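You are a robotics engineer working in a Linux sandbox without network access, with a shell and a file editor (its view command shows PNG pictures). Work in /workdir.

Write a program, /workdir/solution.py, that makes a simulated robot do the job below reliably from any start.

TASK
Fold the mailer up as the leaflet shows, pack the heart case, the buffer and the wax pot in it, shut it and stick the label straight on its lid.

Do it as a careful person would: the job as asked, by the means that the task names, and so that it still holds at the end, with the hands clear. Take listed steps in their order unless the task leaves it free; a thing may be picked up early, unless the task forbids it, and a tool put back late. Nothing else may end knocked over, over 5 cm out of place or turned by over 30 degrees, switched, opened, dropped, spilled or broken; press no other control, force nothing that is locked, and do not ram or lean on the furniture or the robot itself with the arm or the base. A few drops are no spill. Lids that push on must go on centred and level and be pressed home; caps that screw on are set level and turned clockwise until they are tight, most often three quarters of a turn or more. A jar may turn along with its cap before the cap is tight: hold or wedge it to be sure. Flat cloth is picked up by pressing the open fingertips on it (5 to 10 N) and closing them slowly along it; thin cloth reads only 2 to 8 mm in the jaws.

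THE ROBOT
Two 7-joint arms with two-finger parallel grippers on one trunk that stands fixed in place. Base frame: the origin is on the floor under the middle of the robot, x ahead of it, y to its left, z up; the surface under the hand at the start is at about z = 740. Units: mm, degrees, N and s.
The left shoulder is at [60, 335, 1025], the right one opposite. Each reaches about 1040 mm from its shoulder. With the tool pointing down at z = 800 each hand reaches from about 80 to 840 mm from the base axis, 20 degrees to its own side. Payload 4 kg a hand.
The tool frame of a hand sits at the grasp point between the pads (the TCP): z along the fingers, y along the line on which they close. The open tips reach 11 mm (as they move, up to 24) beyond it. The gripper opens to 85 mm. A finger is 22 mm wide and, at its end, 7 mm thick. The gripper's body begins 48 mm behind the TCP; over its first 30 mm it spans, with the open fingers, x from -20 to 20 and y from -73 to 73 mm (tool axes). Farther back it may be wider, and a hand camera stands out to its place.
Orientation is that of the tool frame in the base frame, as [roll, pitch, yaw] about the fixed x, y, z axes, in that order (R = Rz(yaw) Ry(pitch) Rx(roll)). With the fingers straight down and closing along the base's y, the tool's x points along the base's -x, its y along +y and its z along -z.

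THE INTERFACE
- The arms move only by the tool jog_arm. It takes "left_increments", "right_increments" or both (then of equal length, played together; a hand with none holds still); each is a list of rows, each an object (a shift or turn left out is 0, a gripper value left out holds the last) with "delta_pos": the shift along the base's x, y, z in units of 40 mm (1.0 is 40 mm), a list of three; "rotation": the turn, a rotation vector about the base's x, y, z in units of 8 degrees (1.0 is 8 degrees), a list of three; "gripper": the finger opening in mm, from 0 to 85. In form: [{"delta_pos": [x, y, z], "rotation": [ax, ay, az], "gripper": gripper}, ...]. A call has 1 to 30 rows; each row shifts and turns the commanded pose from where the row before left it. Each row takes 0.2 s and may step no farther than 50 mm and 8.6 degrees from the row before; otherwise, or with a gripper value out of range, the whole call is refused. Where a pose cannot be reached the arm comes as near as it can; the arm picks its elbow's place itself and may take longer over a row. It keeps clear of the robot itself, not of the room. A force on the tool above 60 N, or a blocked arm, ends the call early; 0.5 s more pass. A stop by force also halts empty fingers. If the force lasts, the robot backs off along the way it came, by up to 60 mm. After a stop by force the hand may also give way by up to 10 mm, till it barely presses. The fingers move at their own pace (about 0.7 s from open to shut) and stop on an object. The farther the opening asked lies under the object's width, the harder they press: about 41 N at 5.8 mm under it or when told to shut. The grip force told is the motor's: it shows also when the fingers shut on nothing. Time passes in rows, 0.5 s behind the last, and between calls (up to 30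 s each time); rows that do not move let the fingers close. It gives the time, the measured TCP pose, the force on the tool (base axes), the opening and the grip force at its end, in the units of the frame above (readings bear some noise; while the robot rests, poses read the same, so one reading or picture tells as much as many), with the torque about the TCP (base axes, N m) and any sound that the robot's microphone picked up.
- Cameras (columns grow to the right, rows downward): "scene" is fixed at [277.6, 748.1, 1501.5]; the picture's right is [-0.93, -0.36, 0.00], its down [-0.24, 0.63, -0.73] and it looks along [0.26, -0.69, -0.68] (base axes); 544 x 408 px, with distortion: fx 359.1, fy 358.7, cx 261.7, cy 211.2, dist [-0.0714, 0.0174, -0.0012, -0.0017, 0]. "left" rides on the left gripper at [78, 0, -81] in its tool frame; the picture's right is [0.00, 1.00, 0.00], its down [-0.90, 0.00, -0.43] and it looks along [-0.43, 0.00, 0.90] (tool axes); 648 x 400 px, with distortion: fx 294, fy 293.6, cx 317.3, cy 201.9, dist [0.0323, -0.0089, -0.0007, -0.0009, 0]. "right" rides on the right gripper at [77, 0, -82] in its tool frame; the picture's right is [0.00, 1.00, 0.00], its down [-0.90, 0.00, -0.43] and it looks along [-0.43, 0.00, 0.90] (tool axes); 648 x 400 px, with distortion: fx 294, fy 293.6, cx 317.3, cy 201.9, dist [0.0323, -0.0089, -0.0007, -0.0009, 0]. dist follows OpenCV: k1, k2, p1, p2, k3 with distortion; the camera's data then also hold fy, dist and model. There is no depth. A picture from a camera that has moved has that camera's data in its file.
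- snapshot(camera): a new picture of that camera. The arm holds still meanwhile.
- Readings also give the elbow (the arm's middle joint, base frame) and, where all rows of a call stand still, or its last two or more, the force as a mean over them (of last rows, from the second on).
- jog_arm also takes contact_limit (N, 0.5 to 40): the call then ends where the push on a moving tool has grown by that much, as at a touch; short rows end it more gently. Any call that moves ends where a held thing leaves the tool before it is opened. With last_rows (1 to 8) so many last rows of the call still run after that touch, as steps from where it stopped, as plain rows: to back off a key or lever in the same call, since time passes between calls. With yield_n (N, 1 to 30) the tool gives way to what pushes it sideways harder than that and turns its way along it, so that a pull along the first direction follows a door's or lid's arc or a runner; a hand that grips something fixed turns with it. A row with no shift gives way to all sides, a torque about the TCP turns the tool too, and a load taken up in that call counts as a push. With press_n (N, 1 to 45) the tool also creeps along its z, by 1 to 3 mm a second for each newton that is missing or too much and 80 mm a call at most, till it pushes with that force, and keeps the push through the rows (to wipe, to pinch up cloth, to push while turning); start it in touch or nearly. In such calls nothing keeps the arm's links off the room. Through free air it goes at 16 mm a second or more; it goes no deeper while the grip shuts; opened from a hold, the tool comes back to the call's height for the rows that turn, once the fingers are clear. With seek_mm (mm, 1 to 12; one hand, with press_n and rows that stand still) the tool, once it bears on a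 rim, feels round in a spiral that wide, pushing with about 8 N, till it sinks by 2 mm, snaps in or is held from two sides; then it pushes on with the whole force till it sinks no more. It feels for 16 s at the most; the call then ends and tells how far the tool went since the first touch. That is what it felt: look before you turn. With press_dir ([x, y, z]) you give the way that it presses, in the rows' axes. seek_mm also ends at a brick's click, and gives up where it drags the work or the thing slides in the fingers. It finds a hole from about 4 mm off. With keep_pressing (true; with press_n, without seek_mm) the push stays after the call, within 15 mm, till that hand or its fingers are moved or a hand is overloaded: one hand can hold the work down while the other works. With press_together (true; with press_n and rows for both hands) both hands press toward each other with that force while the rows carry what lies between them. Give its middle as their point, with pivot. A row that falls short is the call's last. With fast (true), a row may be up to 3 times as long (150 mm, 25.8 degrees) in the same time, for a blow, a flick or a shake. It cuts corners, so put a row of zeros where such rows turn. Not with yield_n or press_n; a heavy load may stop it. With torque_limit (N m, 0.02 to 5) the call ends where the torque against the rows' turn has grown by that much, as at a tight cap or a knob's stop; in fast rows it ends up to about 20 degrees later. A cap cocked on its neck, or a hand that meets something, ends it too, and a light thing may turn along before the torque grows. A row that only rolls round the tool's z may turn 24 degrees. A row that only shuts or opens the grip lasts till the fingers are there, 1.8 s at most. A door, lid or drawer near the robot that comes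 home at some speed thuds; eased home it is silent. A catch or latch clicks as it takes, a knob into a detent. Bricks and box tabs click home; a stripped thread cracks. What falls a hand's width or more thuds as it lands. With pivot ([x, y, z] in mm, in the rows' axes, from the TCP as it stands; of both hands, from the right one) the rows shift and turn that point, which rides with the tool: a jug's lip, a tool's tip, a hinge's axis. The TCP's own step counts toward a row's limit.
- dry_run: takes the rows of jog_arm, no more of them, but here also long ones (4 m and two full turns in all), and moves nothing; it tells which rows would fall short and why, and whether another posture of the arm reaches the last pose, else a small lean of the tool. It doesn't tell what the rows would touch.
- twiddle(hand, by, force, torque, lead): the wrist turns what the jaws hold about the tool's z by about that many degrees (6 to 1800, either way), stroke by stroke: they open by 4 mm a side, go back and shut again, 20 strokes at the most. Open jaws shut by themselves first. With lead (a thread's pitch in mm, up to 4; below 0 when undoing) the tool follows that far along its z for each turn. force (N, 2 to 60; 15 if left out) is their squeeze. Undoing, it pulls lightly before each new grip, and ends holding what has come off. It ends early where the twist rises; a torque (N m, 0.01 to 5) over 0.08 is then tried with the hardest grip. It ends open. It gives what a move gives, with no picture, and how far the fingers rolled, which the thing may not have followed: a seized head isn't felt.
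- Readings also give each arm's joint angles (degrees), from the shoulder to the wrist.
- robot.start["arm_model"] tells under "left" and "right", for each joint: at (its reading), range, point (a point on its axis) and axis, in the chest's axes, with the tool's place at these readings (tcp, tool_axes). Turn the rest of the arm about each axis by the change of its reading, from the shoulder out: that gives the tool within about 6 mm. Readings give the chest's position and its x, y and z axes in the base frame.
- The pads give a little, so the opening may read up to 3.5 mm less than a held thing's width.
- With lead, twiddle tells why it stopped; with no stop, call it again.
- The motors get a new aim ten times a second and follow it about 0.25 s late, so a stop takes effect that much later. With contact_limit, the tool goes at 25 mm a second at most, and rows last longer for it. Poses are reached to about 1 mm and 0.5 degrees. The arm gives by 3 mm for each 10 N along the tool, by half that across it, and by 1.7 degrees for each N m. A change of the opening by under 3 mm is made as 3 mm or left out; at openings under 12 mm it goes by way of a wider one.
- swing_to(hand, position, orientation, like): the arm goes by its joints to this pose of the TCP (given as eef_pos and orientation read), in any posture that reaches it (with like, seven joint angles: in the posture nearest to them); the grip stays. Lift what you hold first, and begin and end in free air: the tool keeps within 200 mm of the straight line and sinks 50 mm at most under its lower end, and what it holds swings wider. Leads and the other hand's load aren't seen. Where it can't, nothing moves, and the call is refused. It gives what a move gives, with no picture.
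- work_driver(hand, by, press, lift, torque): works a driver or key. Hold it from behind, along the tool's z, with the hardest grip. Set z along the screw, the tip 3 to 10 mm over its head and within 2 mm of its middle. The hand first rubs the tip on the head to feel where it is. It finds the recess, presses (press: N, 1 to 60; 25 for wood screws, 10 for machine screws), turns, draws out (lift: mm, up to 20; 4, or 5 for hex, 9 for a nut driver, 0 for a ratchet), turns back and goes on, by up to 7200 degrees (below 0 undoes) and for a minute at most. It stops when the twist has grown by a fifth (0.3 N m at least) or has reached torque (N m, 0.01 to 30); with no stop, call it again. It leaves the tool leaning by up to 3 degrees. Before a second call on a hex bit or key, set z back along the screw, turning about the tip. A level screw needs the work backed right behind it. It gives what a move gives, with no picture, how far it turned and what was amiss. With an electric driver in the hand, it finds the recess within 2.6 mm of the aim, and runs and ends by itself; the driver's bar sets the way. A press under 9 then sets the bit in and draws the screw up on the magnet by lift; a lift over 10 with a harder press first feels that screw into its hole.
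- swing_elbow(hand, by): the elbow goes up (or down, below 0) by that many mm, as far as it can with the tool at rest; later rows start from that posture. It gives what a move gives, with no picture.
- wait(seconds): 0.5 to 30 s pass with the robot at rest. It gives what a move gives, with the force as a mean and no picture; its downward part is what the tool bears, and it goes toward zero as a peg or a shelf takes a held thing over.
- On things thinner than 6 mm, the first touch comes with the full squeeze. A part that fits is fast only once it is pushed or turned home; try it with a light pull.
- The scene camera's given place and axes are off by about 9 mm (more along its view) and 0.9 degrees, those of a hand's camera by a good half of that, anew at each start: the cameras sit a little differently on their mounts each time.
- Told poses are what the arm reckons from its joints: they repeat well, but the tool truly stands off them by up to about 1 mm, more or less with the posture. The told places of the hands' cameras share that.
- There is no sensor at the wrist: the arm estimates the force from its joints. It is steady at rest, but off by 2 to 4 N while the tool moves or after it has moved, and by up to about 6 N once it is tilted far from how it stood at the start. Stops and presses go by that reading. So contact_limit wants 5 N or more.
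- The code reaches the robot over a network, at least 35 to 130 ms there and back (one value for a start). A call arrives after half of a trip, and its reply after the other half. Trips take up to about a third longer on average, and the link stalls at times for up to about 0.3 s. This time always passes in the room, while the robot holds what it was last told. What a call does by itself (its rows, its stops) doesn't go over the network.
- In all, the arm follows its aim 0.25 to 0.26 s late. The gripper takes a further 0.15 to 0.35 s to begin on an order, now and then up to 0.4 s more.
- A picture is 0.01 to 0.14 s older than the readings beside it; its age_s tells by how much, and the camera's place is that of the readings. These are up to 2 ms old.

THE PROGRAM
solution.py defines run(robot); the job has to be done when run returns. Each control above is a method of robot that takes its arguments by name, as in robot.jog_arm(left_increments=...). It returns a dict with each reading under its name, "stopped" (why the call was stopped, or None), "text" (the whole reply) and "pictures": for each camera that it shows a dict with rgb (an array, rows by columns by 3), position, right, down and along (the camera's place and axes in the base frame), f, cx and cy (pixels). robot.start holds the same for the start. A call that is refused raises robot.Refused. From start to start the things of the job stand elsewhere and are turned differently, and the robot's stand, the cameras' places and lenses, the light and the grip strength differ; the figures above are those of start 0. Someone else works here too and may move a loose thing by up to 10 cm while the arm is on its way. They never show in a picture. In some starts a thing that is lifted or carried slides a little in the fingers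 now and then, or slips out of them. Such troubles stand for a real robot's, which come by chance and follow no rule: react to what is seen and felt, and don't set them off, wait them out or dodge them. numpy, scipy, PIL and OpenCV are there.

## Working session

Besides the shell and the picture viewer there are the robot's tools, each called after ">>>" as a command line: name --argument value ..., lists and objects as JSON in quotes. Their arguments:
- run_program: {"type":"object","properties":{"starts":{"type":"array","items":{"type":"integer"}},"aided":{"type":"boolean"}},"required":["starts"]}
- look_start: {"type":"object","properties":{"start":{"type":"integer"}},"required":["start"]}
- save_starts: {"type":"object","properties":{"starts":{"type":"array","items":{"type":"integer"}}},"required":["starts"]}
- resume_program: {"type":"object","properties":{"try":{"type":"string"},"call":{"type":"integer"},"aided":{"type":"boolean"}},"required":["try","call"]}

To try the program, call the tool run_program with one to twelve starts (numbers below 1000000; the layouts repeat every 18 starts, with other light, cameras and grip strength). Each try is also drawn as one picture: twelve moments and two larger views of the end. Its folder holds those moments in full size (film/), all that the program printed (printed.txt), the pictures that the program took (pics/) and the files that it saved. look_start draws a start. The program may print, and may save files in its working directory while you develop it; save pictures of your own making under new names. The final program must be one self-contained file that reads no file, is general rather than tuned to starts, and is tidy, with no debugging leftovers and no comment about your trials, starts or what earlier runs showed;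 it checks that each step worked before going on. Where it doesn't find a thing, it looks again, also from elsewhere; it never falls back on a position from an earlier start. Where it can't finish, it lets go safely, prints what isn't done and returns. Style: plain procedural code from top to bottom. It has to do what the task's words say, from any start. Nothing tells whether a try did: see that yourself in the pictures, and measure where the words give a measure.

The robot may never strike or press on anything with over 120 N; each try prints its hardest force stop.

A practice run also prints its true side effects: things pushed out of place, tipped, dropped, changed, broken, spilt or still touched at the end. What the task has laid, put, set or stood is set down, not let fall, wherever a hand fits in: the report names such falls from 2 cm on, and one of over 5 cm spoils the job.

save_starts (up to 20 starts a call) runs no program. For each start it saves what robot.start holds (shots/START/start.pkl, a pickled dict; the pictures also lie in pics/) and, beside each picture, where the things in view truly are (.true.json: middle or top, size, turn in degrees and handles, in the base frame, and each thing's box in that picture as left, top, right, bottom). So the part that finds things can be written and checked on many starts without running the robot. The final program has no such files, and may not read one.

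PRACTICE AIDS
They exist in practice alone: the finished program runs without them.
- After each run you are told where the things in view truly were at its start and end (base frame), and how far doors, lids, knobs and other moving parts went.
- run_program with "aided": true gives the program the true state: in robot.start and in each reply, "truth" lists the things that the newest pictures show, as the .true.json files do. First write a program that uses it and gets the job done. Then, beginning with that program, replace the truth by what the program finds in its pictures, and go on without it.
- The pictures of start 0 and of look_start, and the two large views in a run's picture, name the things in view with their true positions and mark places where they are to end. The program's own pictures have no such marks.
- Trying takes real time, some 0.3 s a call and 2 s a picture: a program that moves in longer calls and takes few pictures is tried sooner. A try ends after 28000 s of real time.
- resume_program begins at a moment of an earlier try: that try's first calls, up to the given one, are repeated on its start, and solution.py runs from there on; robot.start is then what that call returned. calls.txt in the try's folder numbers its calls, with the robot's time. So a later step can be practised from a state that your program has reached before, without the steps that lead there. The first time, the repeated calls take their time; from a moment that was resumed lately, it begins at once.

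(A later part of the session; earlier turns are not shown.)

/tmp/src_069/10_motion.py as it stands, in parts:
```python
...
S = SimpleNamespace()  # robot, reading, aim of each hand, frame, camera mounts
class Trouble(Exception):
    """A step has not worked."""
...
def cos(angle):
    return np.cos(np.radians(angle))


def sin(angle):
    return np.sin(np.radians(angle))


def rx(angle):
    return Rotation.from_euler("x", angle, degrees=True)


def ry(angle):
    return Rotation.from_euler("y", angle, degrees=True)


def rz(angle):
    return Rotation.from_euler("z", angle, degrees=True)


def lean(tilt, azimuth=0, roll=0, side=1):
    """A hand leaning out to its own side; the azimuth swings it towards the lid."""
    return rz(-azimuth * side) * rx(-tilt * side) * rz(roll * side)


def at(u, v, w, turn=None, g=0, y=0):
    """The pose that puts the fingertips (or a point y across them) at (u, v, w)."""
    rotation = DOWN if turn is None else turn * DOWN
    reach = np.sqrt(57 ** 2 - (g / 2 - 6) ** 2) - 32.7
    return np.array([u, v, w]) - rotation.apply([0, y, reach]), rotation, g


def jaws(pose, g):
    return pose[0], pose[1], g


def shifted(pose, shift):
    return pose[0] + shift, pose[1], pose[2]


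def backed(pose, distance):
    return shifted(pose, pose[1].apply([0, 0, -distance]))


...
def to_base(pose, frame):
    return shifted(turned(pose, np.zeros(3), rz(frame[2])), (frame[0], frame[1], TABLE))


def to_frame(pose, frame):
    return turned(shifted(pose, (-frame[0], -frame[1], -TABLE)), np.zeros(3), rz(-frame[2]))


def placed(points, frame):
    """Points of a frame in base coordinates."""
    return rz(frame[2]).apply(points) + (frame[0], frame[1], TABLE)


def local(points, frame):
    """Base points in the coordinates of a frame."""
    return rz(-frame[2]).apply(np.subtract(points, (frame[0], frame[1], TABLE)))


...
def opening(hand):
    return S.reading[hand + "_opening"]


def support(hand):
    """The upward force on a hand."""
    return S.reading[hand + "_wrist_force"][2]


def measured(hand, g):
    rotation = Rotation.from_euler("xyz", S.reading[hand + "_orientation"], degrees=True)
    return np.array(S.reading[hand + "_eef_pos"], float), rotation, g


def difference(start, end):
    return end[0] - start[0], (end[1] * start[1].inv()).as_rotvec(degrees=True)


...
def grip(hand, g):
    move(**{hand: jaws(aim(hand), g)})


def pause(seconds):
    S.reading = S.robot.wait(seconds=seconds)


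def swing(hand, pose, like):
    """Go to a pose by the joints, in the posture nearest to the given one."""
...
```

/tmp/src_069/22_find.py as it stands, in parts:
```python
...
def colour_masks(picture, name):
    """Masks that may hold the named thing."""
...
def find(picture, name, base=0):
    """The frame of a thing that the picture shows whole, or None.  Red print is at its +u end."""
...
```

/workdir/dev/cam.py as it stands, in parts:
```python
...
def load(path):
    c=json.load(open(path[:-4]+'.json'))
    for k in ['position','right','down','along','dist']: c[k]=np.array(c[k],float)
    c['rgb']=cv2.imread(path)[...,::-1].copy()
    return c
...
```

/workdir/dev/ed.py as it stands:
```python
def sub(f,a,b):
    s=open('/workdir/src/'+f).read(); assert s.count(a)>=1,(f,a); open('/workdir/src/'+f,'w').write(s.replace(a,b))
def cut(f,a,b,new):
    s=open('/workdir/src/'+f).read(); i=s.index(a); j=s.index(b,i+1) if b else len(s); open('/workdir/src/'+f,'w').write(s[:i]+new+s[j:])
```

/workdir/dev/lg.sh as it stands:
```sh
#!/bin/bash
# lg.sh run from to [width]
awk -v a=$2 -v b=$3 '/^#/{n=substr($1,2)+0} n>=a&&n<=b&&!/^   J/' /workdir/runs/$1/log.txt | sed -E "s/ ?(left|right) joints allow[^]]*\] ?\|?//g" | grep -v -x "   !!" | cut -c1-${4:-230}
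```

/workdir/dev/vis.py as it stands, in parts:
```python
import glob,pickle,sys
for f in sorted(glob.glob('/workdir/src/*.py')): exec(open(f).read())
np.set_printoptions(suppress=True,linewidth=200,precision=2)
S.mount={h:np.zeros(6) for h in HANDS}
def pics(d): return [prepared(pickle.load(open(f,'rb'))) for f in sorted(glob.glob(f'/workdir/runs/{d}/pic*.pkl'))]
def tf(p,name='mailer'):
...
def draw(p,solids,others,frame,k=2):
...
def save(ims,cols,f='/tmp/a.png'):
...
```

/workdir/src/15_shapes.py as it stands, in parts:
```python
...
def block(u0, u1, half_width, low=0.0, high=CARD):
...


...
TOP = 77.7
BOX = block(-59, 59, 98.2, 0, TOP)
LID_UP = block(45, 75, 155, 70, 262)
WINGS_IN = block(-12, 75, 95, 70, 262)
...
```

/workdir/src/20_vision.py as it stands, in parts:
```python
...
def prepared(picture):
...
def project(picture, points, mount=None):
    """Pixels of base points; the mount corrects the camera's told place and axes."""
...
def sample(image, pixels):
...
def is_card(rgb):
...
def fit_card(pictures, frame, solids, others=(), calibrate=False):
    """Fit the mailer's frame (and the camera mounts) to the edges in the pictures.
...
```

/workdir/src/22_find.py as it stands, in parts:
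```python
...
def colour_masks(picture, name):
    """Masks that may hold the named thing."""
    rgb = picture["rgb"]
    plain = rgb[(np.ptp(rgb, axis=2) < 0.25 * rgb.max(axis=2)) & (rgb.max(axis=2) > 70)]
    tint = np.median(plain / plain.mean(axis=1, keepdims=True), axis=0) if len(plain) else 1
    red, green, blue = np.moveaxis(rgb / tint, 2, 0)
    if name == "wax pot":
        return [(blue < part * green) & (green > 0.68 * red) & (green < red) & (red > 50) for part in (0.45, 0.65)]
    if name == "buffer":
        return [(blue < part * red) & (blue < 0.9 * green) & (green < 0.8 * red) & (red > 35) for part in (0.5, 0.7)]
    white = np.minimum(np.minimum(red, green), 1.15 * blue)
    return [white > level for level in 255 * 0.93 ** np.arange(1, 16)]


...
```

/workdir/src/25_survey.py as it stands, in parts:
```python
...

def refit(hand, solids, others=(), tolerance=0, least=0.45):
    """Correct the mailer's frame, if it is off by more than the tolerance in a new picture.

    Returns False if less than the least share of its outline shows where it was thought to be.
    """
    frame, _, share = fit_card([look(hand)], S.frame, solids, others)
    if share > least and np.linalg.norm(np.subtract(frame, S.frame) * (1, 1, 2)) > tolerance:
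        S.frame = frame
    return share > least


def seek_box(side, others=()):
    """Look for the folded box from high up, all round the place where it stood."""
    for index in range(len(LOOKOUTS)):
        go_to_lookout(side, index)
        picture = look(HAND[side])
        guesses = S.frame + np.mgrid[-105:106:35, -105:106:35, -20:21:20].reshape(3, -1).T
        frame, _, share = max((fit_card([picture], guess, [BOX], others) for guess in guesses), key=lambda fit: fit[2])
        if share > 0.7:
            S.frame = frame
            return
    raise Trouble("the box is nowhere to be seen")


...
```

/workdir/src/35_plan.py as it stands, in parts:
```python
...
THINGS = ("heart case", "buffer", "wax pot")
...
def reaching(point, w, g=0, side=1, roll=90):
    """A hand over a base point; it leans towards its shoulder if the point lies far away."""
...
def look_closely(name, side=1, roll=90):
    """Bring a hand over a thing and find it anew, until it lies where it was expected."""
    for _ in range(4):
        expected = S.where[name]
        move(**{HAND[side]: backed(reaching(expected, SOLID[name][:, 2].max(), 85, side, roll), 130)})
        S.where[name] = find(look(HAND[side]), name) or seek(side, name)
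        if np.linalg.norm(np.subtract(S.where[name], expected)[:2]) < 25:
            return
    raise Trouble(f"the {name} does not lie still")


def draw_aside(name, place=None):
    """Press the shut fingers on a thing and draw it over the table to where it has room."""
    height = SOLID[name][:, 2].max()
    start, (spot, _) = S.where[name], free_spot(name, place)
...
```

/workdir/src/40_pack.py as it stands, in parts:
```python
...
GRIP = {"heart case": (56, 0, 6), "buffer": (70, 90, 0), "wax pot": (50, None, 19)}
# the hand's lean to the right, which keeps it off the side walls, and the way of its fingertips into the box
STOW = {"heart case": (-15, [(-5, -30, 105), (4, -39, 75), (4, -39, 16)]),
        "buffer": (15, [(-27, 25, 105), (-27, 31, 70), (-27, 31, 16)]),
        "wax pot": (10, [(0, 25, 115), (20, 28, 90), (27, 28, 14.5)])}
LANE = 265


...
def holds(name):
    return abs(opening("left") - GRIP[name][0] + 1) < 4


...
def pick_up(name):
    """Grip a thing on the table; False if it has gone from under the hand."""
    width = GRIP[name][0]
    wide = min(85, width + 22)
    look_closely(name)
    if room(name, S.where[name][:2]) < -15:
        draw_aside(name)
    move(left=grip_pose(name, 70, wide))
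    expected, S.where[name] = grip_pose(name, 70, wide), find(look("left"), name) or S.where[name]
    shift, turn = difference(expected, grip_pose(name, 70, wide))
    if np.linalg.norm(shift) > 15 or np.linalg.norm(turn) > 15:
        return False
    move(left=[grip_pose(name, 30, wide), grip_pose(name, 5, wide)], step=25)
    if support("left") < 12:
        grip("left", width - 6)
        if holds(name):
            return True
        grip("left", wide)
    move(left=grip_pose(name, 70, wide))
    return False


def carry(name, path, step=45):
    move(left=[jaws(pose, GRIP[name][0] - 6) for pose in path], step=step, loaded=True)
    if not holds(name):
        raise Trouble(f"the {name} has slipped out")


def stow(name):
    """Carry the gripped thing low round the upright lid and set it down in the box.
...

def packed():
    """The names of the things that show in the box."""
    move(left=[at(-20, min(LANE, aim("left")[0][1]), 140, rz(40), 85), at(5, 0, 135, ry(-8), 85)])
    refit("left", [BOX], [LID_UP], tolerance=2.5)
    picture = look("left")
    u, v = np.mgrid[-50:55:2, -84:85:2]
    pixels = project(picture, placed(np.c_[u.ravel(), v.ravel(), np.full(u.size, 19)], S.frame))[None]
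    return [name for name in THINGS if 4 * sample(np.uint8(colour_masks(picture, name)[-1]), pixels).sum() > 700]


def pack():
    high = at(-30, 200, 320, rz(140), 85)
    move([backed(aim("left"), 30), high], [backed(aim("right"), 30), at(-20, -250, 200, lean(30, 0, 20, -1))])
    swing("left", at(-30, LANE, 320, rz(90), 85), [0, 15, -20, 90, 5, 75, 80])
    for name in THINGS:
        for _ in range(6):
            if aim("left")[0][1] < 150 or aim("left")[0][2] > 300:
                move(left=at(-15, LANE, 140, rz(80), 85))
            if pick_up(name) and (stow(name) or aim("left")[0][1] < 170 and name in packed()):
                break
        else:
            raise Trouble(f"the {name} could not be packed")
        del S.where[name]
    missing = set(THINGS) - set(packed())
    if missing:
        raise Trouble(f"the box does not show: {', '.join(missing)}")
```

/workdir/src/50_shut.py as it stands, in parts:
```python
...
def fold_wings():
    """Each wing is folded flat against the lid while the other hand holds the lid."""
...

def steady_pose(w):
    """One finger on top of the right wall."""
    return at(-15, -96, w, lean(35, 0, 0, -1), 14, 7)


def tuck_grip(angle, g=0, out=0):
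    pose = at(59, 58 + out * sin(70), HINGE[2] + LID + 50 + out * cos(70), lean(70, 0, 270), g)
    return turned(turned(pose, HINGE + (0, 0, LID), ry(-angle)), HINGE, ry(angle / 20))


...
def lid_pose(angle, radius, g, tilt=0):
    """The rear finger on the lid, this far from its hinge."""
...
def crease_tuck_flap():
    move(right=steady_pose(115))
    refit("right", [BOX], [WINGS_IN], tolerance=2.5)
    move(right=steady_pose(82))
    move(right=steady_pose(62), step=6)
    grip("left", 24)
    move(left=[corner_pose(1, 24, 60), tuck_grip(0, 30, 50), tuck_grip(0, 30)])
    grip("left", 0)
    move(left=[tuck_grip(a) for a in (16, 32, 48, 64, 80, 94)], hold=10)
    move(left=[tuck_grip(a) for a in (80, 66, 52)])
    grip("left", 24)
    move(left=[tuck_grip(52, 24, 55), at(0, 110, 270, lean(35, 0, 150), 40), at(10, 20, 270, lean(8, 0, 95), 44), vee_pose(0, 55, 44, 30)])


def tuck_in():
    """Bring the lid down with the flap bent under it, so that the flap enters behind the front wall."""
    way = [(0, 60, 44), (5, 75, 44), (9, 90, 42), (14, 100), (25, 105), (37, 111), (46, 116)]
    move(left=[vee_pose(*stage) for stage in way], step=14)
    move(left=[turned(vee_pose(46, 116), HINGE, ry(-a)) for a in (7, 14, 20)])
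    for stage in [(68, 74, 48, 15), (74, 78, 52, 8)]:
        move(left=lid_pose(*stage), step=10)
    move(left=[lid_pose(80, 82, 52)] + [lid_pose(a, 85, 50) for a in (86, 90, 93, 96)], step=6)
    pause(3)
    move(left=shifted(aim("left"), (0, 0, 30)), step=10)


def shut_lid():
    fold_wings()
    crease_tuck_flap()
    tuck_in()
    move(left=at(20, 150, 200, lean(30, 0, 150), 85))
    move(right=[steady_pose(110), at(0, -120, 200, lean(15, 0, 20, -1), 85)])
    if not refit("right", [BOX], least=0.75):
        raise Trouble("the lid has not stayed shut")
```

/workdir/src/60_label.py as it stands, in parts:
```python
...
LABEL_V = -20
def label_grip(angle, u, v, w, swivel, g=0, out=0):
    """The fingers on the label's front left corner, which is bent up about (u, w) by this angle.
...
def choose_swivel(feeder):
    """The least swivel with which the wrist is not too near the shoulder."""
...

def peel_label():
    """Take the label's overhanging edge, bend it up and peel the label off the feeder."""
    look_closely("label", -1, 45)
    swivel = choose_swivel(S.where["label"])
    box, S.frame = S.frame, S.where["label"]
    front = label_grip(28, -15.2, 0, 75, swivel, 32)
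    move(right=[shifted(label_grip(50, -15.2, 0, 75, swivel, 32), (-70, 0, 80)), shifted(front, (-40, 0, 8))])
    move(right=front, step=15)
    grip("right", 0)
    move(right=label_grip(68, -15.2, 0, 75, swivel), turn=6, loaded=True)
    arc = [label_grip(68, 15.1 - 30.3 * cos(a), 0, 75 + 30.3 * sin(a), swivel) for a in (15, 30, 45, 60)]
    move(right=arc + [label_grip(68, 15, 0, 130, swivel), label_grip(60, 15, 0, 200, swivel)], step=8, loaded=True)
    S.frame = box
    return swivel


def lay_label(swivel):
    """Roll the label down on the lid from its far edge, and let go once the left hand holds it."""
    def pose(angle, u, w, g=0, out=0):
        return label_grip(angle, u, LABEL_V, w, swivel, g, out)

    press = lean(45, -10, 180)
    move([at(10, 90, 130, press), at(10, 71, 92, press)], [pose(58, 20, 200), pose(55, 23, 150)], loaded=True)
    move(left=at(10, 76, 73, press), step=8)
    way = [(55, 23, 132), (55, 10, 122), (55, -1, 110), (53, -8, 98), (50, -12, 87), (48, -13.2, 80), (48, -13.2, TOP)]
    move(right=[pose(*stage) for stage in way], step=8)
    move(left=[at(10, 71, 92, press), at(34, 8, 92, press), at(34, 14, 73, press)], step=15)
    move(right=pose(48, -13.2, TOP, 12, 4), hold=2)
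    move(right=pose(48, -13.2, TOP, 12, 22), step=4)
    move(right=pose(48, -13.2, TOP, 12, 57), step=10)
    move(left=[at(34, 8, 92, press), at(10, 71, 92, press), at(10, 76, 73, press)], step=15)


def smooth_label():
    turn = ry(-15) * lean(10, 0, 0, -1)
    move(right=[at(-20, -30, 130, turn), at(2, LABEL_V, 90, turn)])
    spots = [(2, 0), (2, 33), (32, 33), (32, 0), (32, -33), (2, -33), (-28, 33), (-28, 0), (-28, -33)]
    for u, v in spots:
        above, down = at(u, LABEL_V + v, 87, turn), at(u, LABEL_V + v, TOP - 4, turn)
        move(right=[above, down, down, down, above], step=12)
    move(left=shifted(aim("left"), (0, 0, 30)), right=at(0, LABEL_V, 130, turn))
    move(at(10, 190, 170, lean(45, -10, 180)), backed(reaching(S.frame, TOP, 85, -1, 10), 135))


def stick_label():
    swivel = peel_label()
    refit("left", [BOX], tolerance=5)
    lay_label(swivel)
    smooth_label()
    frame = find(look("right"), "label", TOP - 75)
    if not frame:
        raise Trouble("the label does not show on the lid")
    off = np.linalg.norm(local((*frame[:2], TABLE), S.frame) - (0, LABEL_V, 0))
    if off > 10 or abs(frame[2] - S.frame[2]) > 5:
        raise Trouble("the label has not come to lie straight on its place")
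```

```bash
cd /workdir; cat > /tmp/e.py <<'E'
exec(open('/workdir/dev/ed.py').read())
sub('40_pack.py','''(-15, [(-5, -30, 105), (4, -39, 75), (4, -39, 16)])''','''(-20, [(-5, -35, 108), (4, -47, 75), (4, -47, 18.5)])''')
sub('40_pack.py','''(15, [(-27, 25, 105), (-27, 31, 70), (-27, 31, 16)])''','''(15, [(-26, 25, 105), (-26, 29, 70), (-26, 29, 16)])''')
sub('40_pack.py','''    return abs(opening("left") - GRIP[name][0] + 1) < 4''','''    return abs(opening("left") - GRIP[name][0]) < 3''')
sub('40_pack.py','''    if support("left") < 12:''','''    if held_up("left") < 3.5:''')
cut('10_motion.py','def support(','def measured(','')
sub('10_motion.py','def difference(','''def held_up(hand):
    """How far a hand stands above its aim."""
    return S.reading[hand + "_eef_pos"][2] - S.aim[hand][0][2]


def difference(''')
cut('40_pack.py','def packed(','def pack(','''def packed():
    """The things that show in the box, each with the points (u, v) of its top."""
    move(left=[at(-20, min(LANE, aim("left")[0][1]), 140, rz(40), 85), at(8, 0, 135, ry(-7), 85)])
    picture = look("left")
    grid = np.mgrid[-52:56, -86:87, 19:20].reshape(3, -1).T
    pixels = project(picture, placed(grid, S.frame)).reshape(108, 173, 2)
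    tops = {}
    for name in THINGS:
        patches = cv2.connectedComponents(sample(np.uint8(colour_masks(picture, name)[-1]), pixels))[1].ravel()
        sizes = np.bincount(patches, minlength=2)[1:]
        if sizes.max() > 700:
            tops[name] = grid[patches == sizes.argmax() + 1, :2]
    return tops


def steady_pose(w):
    """One finger on top of the right wall."""
    return at(-15, -96, w, lean(35, 0, 0, -1), 14, 7)


def steady_box(others):
    move(right=steady_pose(115))
    refit("right", [BOX], others, tolerance=4)
    move(right=steady_pose(82))
    move(right=steady_pose(63), step=6)


def draw_off_wall(top):
    """While the box is held, press on a thing and draw it off the side wall where a wing has to pass."""
    u, v = np.mean([top.min(axis=0), top.max(axis=0)], axis=0)
    end = v - np.sign(v) * (abs(top[:, 1]).max() - WING_LANE + 5)
    turn = rx(20 * np.sign(v)) * ry(-np.interp(u, [-10, 30], [0, 20]))
    move(left=[at(u - 10, v / 2, 110, turn), at(u, v, 60, turn), at(u, v, 29, turn)])
    steady_box([LID_UP])
    move(left=[at(u, v, 16, turn), at(u, end, 16, turn), at(u, end, 29, turn)], step=6)
    move([at(u, end, 60, turn), at(u - 10, end / 2, 110, turn)], [steady_pose(115), PARKED])


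''')
sub('40_pack.py','LANE = 265\n','''LANE = 265  # things are carried along this v, round the upright lid
WING_LANE = 70  # the wings come down beyond this v
PARKED = at(-20, -250, 200, lean(30, 0, 20, -1), 14)
''')
sub('40_pack.py','at(-20, -250, 200, lean(30, 0, 20, -1))])','PARKED])')
cut('40_pack.py','''    missing = set(THINGS)''',None,'''    for _ in range(4):
        tops = packed()
        if len(tops) < len(THINGS):
            raise Trouble(f"the box does not show the {' or the '.join(set(THINGS) - set(tops))}")
        top = max(tops.values(), key=lambda points: abs(points[:, 1]).max())
        if abs(top[:, 1]).max() <= WING_LANE:
            return
        draw_off_wall(top)
    raise Trouble("the things leave no room for the wings")


''')
cut('50_shut.py','def steady_pose','def tuck_grip','')
cut('50_shut.py','''    move(right=steady_pose(115))''','''    grip("left", 24)''','''    steady_box([WINGS_IN])
''')
sub('40_pack.py','''    picture = look("left")
    grid''','''    refit("left", [BOX], [LID_UP], tolerance=1.5)
    picture = look("left")
    grid''')
E
python /tmp/e.py; cat > /tmp/v1.py <<'E'
exec(open('/workdir/dev/vis.py').read())
def move(*a,**k): pass
def aim(h): return [[0,0,0]]
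def look(h): return p
for run,n in [('070_start1',152),('070_start4',160),('070_start12',146),('070_start3',173),('068_start0',120),('069_start2',149),('069_start17',166)]:
    p=prepared(pickle.load(open(f'/workdir/runs/{run}/pic{n:03d}.pkl','rb'))); S.mount=p['mount']; S.frame=p['frame']
    T={t['name']:t for t in p['truth']}
    print(run,*[f"{n[0]} {len(t)} {t.min(0)}{t.max(0)} true{local(T[n]['centre'],S.frame)[:2].round()}" for n,t in packed().items()])
E
python /tmp/v1.py
```

```text
070_start1 h 4035 [-40 -72][ 49 -16] true[  5. -45.] b 1996 [-42  -1][-11  66] true[-30.  32.] w 1780 [2 4][49 50] true[26. 27.]
070_start4 h 4149 [-41 -78][ 48 -19] true[  4. -50.] b 2220 [-42  -1][-9 66] true[-27.  32.] w 1749 [5 5][52 51] true[29. 28.]
070_start12 h 4052 [-41 -72][ 47 -16] true[  4. -45.] b 2171 [-42  -1][-10  66] true[-27.  33.] w 1800 [4 3][52 50] true[29. 27.]
070_start3 h 4095 [-38 -67][ 50 -12] true[  8. -39.] b 2438 [-42   0][-6 66] true[-21.  35.] w 1731 [3 7][51 52] true[31. 31.]
068_start0 h 4439 [-40 -80][ 49 -24] true[  5. -53.] b 2512 [-39  -5][ 0 62] true[-19.  28.] w 1797 [ 2 -2][51 43] true[28. 20.]
069_start2 h 3950 [-39 -53][49  3] true[  6. -26.] b 2522 [-39  11][-1 78] true[-19.  45.] w 1821 [ 4 20][52 67] true[31. 43.]
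069_start17 h 4299 [-40 -51][49  5] true[  3. -24.] b 2724 [-42  -2][ 4 64] true[-23.  31.] w 3817 [-40  -2][50 65] true[24. 29.]
```

```bash
cd /workdir; for s in 3 12; do n=$(grep 'MARK stick' runs/070_start$s/log.txt | awk '{print $3}'); dev/lg.sh 070_start$s $((n-2)) 400 175 | grep -v smooth; done; cat > /tmp/v1.py <<'E'
exec(open('/workdir/dev/vis.py').read())
ims=[]
for run,n in [('070_start1',199),('070_start12',193),('070_start3',220),('070_start3',241)]:
    p=prepared(pickle.load(open(f'/workdir/runs/{run}/pic{n:03d}.pkl','rb'))); S.mount=p['mount']; S.frame=p['frame']
    f,_,sh=fit_card([p],S.frame,[BOX]); print(run,np.array(f),sh)
    ims.append(draw(p,[BOX],[],f,1))
save(ims,2)
E
python /tmp/v1.py
```

```text
#210 t425 shut_lid: L[19.4,149.9,199.8] g85.2 F[1,-2,1] |[512,-8,741]1/0 
#211 t427 shut_lid: R[0.4,-119.8,199.8] g84.7 F[0,0,-1] |[512,-8,741]1/0 
#212 pic right refit
   fit [510.7  -9.6   0.7] 0.79 (512.0, -8.0, 1.0)
MARK stick_label15 212
#213 t429 look_closely: R[97.3,-406.4,197.2] g84.7 F[-1,-2,0] |[512,-8,741]1/0 
#214 pic right look_closely
   find label [ 653.  -418.8   20.8] ([655.0, -420.0, 815.0], -69.0, 0)
   choose_swivel 0
#215 t432 peel_label: R[-67.0,34.4,88.4] g32.4 F[-1,0,-2] |[512,-8,741]1/0 
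#216 t433 peel_label: R[-26.4,34.1,79.9] g32.4 F[-1,0,-2] |[512,-8,741]1/0 
#217 t435 peel_label: R[-25.0,34.3,80.6] g0.5 F[0,0,0] |[512,-8,741]1/0  l[2,-2,82]-90/0
#218 t437 peel_label: R[-19.0,34.6,87.1] g0.5 F[1,-1,2] |[512,-8,741]1/0  l[6,-4,89]-90/0
#219 t441 peel_label: R[8.4,33.8,210.9] g0.5 F[-1,-1,-1] |[512,-8,741]1/0  l[17,-1,183]-94/67
#220 pic left refit
   fit [517.1  -8.2   0.8] 0.81 (512.0, -8.0, 1.0)
MARK lay_label16 220
#221 t444 lay_label: L[8.5,70.6,90.8] g0.0 F[1,-2,1] R[14.8,14.2,160.1] g0.5 F[0,-2,-2] |[512,-8,741]1/0  l[27,-22,133]-95/63
#222 t445 lay_label: L[9.3,72.8,79.6] g0.0 F[0,-1,16] |[512,-8,741]1/0 
#223 t449 lay_label: R[-22.4,13.8,85.8] g0.5 F[1,0,-3] |[512,-8,741]1/0  l[2,-23,86]-90/2
#224 t452 lay_label: L[34.3,11.1,81.2] g0.0 F[-1,-3,17] |[513,-8,741]1/0 
#225 t453 lay_label: R[-24.9,13.8,89.8] g12.0 F[0,-2,-2] |[513,-8,741]1/0 
#226 t454 lay_label: R[-37.0,13.9,103.1] g12.0 F[0,0,-1] |[513,-8,741]1/0  l[3,-23,77]-90/2
#227 t456 lay_label: R[-60.9,14.1,129.0] g12.0 F[0,-1,-2] |[513,-8,741]1/0 
#228 t458 lay_label: L[9.2,73.4,79.8] g0.0 F[-1,-2,13] |[513,-8,741]1/0 liw=93
#241 pic right stick_label
   find label [519.  -31.1   1.6] ([520.0, -29.0, 816.0], -89.0, 2)
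#183 t363 shut_lid: L[20.3,149.6,198.5] g84.7 F[-3,1,-1] |[436,111,741]1/0 bw=91
#184 t366 shut_lid: R[0.4,-120.9,199.0] g85.1 F[1,2,-1] |[435,108,741]1/0  h[5,-47,11]1/0 b[-28,31,11]90/0
#185 pic right refit
   fit [434.2 106.4   1.1] 0.93 (435.0, 108.0, 1.0)
MARK stick_label14 185
#186 t368 look_closely: R[98.6,-397.7,200.3] g85.1 F[0,2,-1] |[435,108,741]1/0 
#187 pic right look_closely
   find label [ 567.4 -285.3   16.4] ([567.0, -284.0, 815.0], -74.0, 0)
   choose_swivel 25
#188 t371 peel_label: R[-70.8,37.0,90.0] g32.6 F[1,1,-2] |[435,108,741]1/0 
#189 t372 peel_label: R[-30.2,36.8,82.0] g32.6 F[1,2,-3] |[435,108,741]1/0 
#190 t373 peel_label: R[-29.3,36.7,82.4] g0.4 F[3,3,0] |[435,108,741]1/0  l[2,1,82]-90/0
#191 t375 peel_label: R[-21.4,36.5,89.3] g0.4 F[2,1,-1] |[435,108,741]1/0  l[5,0,89]-90/0
#192 t379 peel_label: R[6.8,35.7,213.7] g0.4 F[0,1,0] |[435,108,741]1/0  l[16,0,185]-94/67
#193 pic left refit
   fit [440.1 108.4   1. ] 0.82 (435.0, 108.0, 1.0)
MARK lay_label15 193
#194 t383 lay_label: L[11.9,70.6,91.3] g0.0 F[-2,0,0] R[14.0,16.5,162.8] g0.4 F[1,1,-1] |[435,108,741]1/0  l[26,-20,135]-96/63
#195 t385 lay_label: L[11.0,73.7,79.4] g0.0 F[-1,-1,17] |[435,108,741]1/0 
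#196 t388 lay_label: R[-23.9,16.5,89.6] g0.4 F[1,1,-2] |[435,108,743]1/1  l[2,-19,88]-91/2
#197 t391 lay_label: L[35.0,9.7,81.0] g0.0 F[-2,-4,18] |[435,108,742]1/0  l[2,-21,86]-91/2
#198 t392 lay_label: R[-26.8,15.0,92.1] g11.8 F[0,1,-2] |[435,108,741]1/0 rlw=124
#199 t394 lay_label: R[-38.2,6.4,104.3] g11.8 F[1,1,-3] |[435,108,741]1/0  l[2,-20,78]-91/2
#200 t395 lay_label: R[-59.6,-8.4,127.5] g11.8 F[1,2,-1] |[435,108,741]1/0 
#201 t397 lay_label: L[11.0,73.9,79.3] g0.0 F[-1,-2,18] |[435,108,741]1/0 rlw=126
#214 pic right stick_label
   find label [443.4  88.1   0.4] ([442.0, 88.0, 816.0], -90.0, 2)
070_start1 [506.28  53.42   0.05] 0.8174603174603174
070_start12 [440.07 108.44   0.97] 0.8235294117647058
070_start3 [517.11  -8.17   0.76] 0.8135593220338984
070_start3 [513.29  -8.11   0.94] 0.7021276595744681
```

View /tmp/a.png

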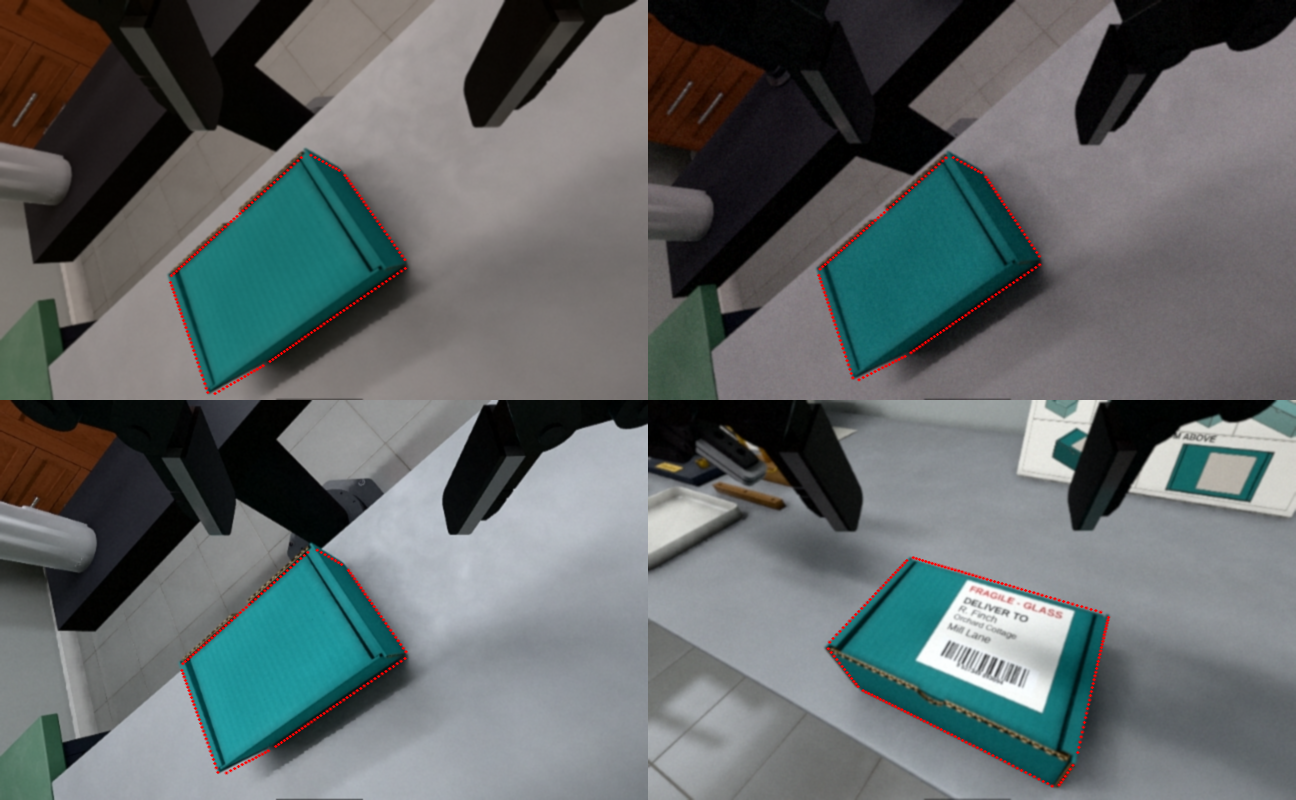

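```bash
cd /workdir; cat > /tmp/e.py <<'E'
exec(open('/workdir/dev/ed.py').read())
sub('15_shapes.py','LID_UP =','CUT_EDGE = block(-62, -55, 92, 72, 79)\nLID_UP =')
sub('22_find.py','for part in (0.45, 0.65)]','for part in (0.65, 0.45)]')
sub('25_survey.py','def refit(hand, solids, others=(), tolerance=0, least=0.45):','def refit(hand, solids, others=(), tolerance=0):')
sub('25_survey.py','''    Returns False if less than the least share of its outline shows where it was thought to be.''','''    Returns False if the mailer is not where it was thought to be.''')
sub('25_survey.py','share > least','share > 0.45')
sub('25_survey.py','def seek_box(side, others=()):','def seek_box(side, others):')
sub('25_survey.py','if share > 0.7:\n            S.frame = frame','if share > 0.65:\n            S.frame = frame')
sub('40_pack.py','''    move(left=[at(-20, min(LANE, aim("left")[0][1]), 140, rz(40), 85), at(8, 0, 135, ry(-7), 85)])
''','''    move(left=at(8, 0, 135, ry(-7), 85))
''')
cut('40_pack.py','def pack(','''        else:
            raise Trouble(f"the {name} could''','''def over_box():
    u, v, _ = aim("left")[0]
    return u < 45 and v < 170


def pack():
    high = at(-30, 200, 320, rz(140), 85)
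    move([backed(aim("left"), 30), high], [backed(aim("right"), 30), PARKED])
    swing("left", at(-30, LANE, 320, rz(90), 85), [0, 15, -20, 90, 5, 75, 80])
    for name in THINGS:
        for _ in range(6):
            if over_box() or aim("left")[0][2] > 300:
                move(left=at(-15, LANE, 140, rz(80), 85))
            if pick_up(name) and (stow(name) or over_box() and name in packed()):
                break
''')
sub('40_pack.py','''def carry(name, path, step=45):
    move(left=[jaws(pose, GRIP[name][0] - 6) for pose in path], step=step, loaded=True)
    if not holds(name):
        raise Trouble(f"the {name} has slipped out")
''','''def carry(name, path, step=45):
    move(left=[jaws(pose, GRIP[name][0] - 6) for pose in path], step=step, loaded=True)
    if not holds(name):
        raise Trouble(f"the {name} has slipped out")
''')
cut('50_shut.py','''    move(left=[lid_pose(80, 82, 52)]''',None,'''    move(left=[lid_pose(80, 82, 52), lid_pose(86, 85, 50)], step=6)


def press_lid_home():
    for angle in (96, 102):
        move(left=lid_pose(angle, 85, 50), step=5)
        pause(3)
        if held_up("left") < 85 * sin(angle - 90):
            move(left=lid_pose(76, 85, 50), step=10)
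            return
    raise Trouble("the lid does not go down")


def lid_is_shut():
    """From the right, a raised lid would hide the table beyond the left wall."""
    move(left=at(20, 150, 200, lean(30, 0, 150), 85))
    move(right=[steady_pose(110), at(-10, -120, 190, lean(15, 0, 20, -1), 85)])
    if not refit("right", [BOX], [CUT_EDGE]):
        return False
    picture = look("right")
    beyond = placed([(u, 112, TOP) for u in range(-55, 0, 5)], S.frame)
    return is_card(sample(picture["rgb"], project(picture, beyond)[None])).mean() < 0.3


def shut_lid():
    fold_wings()
    crease_tuck_flap()
    tuck_in()
    press_lid_home()
    if not lid_is_shut():
        raise Trouble("the lid has not stayed shut")


''')
cut('60_label.py','def peel_label','def lay_label','''def peel_label(swivel):
    """Take the label's overhanging edge, bend it up and peel the label off the feeder."""
    def pose(angle, u=-15.2, w=75, g=0):
        return to_frame(to_base(label_grip(angle, u, 0, w, swivel, g), S.where["label"]), S.frame)

    ahead = rz(S.where["label"][2] - S.frame[2])
    before = shifted(pose(28, g=32), ahead.apply([-40, 0, 8]))
    above = shifted(pose(50, g=32), ahead.apply([-70, 0, 80]))
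    move(right=[above, before])
    move(right=pose(28, g=32), step=15)
    grip("right", 0)
    move(right=pose(68), turn=6, loaded=True)
    arc = [pose(68, 15.1 - 30.3 * cos(a), 75 + 30.3 * sin(a)) for a in (15, 30, 45, 60)]
    move(right=arc + [pose(68, 15, 130), pose(60, 15, 200)], step=8, loaded=True)


''')
sub('60_label.py','''    move(at(10, 190, 170, lean(45, -10, 180)), backed(reaching(S.frame, TOP, 85, -1, 10), 135))
''','''    move(left=at(20, 150, 200, lean(30, 0, 150), 85))
''')
cut('60_label.py','def stick_label',None,'''def stick_label():
    for _ in range(3):
        look_closely("label", -1, 45)
        swivel = choose_swivel(S.where["label"])
        peel_label(swivel)
        if opening("right") < 0.1 and find(look("left"), "label"):
            continue
        if not refit("left", [BOX], [CUT_EDGE], tolerance=7):
            seek_box(1, [CUT_EDGE])
        lay_label(swivel)
        smooth_label()
        S.where["label"] = goal = (*placed((0, LABEL_V, 0), S.frame)[:2], S.frame[2])
        look_closely("label", -1, 10)
        dx, dy, angle = np.subtract(S.where["label"], goal)
        if np.hypot(dx, dy) < 10 and abs(angle) < 5:
            return
        if np.hypot(dx, dy) < 150:
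            raise Trouble("the label has not come to lie straight on its place")
    raise Trouble("the label does not come off the feeder")


''')
E
python /tmp/e.py; cat > /tmp/v1.py <<'E'
exec(open('/workdir/dev/vis.py').read())
for run,n in [('070_start1',199),('070_start12',193),('070_start3',220),('070_start4',206),('070_start1',191),('070_start12',185),('070_start3',212),('070_start4',198),('069_start2',186),('069_start17',204),('068_start0',156)]:
    p=prepared(pickle.load(open(f'/workdir/runs/{run}/pic{n:03d}.pkl','rb'))); S.mount=p['mount']; S.frame=p['frame']
    f,_,sh=fit_card([p],S.frame,[BOX],[CUT_EDGE]); beyond = placed([(u, 112, TOP) for u in range(-55, 0, 5)], f)
    print(run,p['hand'],np.subtract(f,tf(p) or 0),round(sh,2),is_card(sample(p["rgb"], project(p, beyond)[None])).mean())
def move(*a,**k): pass
def look(h): return p
for run,n in [('070_start1',152),('070_start4',160),('070_start12',146),('070_start3',173),('068_start0',120),('069_start2',149),('069_start17',166)]:
    p=prepared(pickle.load(open(f'/workdir/runs/{run}/pic{n:03d}.pkl','rb'))); S.mount=p['mount']; S.frame=p['frame']
    print(run,*[f"{n[0]} {len(t)} {t.min(0)}{t.max(0)}" for n,t in packed().items()])
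E
python /tmp/v1.py; grep -h -o -E 'g0\.[0-9]' runs/070*/log.txt runs/069*/log.txt | sort | uniq -c;  grep -h -E 'g0\.[1-9]' runs/070*/log.txt runs/069*/log.txt | awk '{print $3}' | sort | uniq -c
```

```text
070_start1 left [-0.49  0.44  0.18] 0.74 0.45454545454545453
070_start12 left [0.6  0.38 0.21] 0.99 0.45454545454545453
070_start3 left [ 0.35 -0.21 -0.06] 0.63 0.36363636363636365
070_start4 left [0.23 0.31 0.48] 0.66 0.45454545454545453
070_start1 right [-1.41 -0.63  0.01] 0.9 0.0
070_start12 right [-0.77 -1.57  0.05] 0.93 0.0
070_start3 right [-1.33 -1.6  -0.26] 0.82 0.0
070_start4 right [-1.2  -0.29  0.45] 0.98 0.0
069_start2 right [-1.53 -0.78  0.33] 0.57 0.9090909090909091
069_start17 right [-1.17 -2.    0.1 ] 0.66 0.7272727272727273
068_start0 right [ 0.   -1.65  0.5 ] 0.97 0.0
070_start1 h 4035 [-40 -72][ 49 -16] b 1996 [-42  -1][-11  66] w 1772 [2 4][49 50]
070_start4 h 4149 [-41 -78][ 48 -19] b 2220 [-42  -1][-9 66] w 1740 [5 5][52 51]
070_start12 h 4052 [-41 -72][ 47 -16] b 2171 [-42  -1][-10  66] w 1795 [4 3][52 50]
070_start3 h 4095 [-38 -67][ 50 -12] b 2438 [-42   0][-6 66] w 1722 [3 7][51 52]
068_start0 h 4439 [-40 -80][ 49 -24] b 2512 [-39  -5][ 0 62] w 1789 [ 2 -2][51 43]
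069_start2 h 3950 [-39 -53][49  3] b 2522 [-39  11][-1 78] w 1800 [ 4 20][52 67]
069_start17 h 4299 [-40 -51][49  5] b 2724 [-42  -2][ 4 64] w 1878 [0 6][50 53]
    452 g0.0
      5 g0.3
     16 g0.4
     10 g0.5
     13 lay_label:
     18 peel_label:
```

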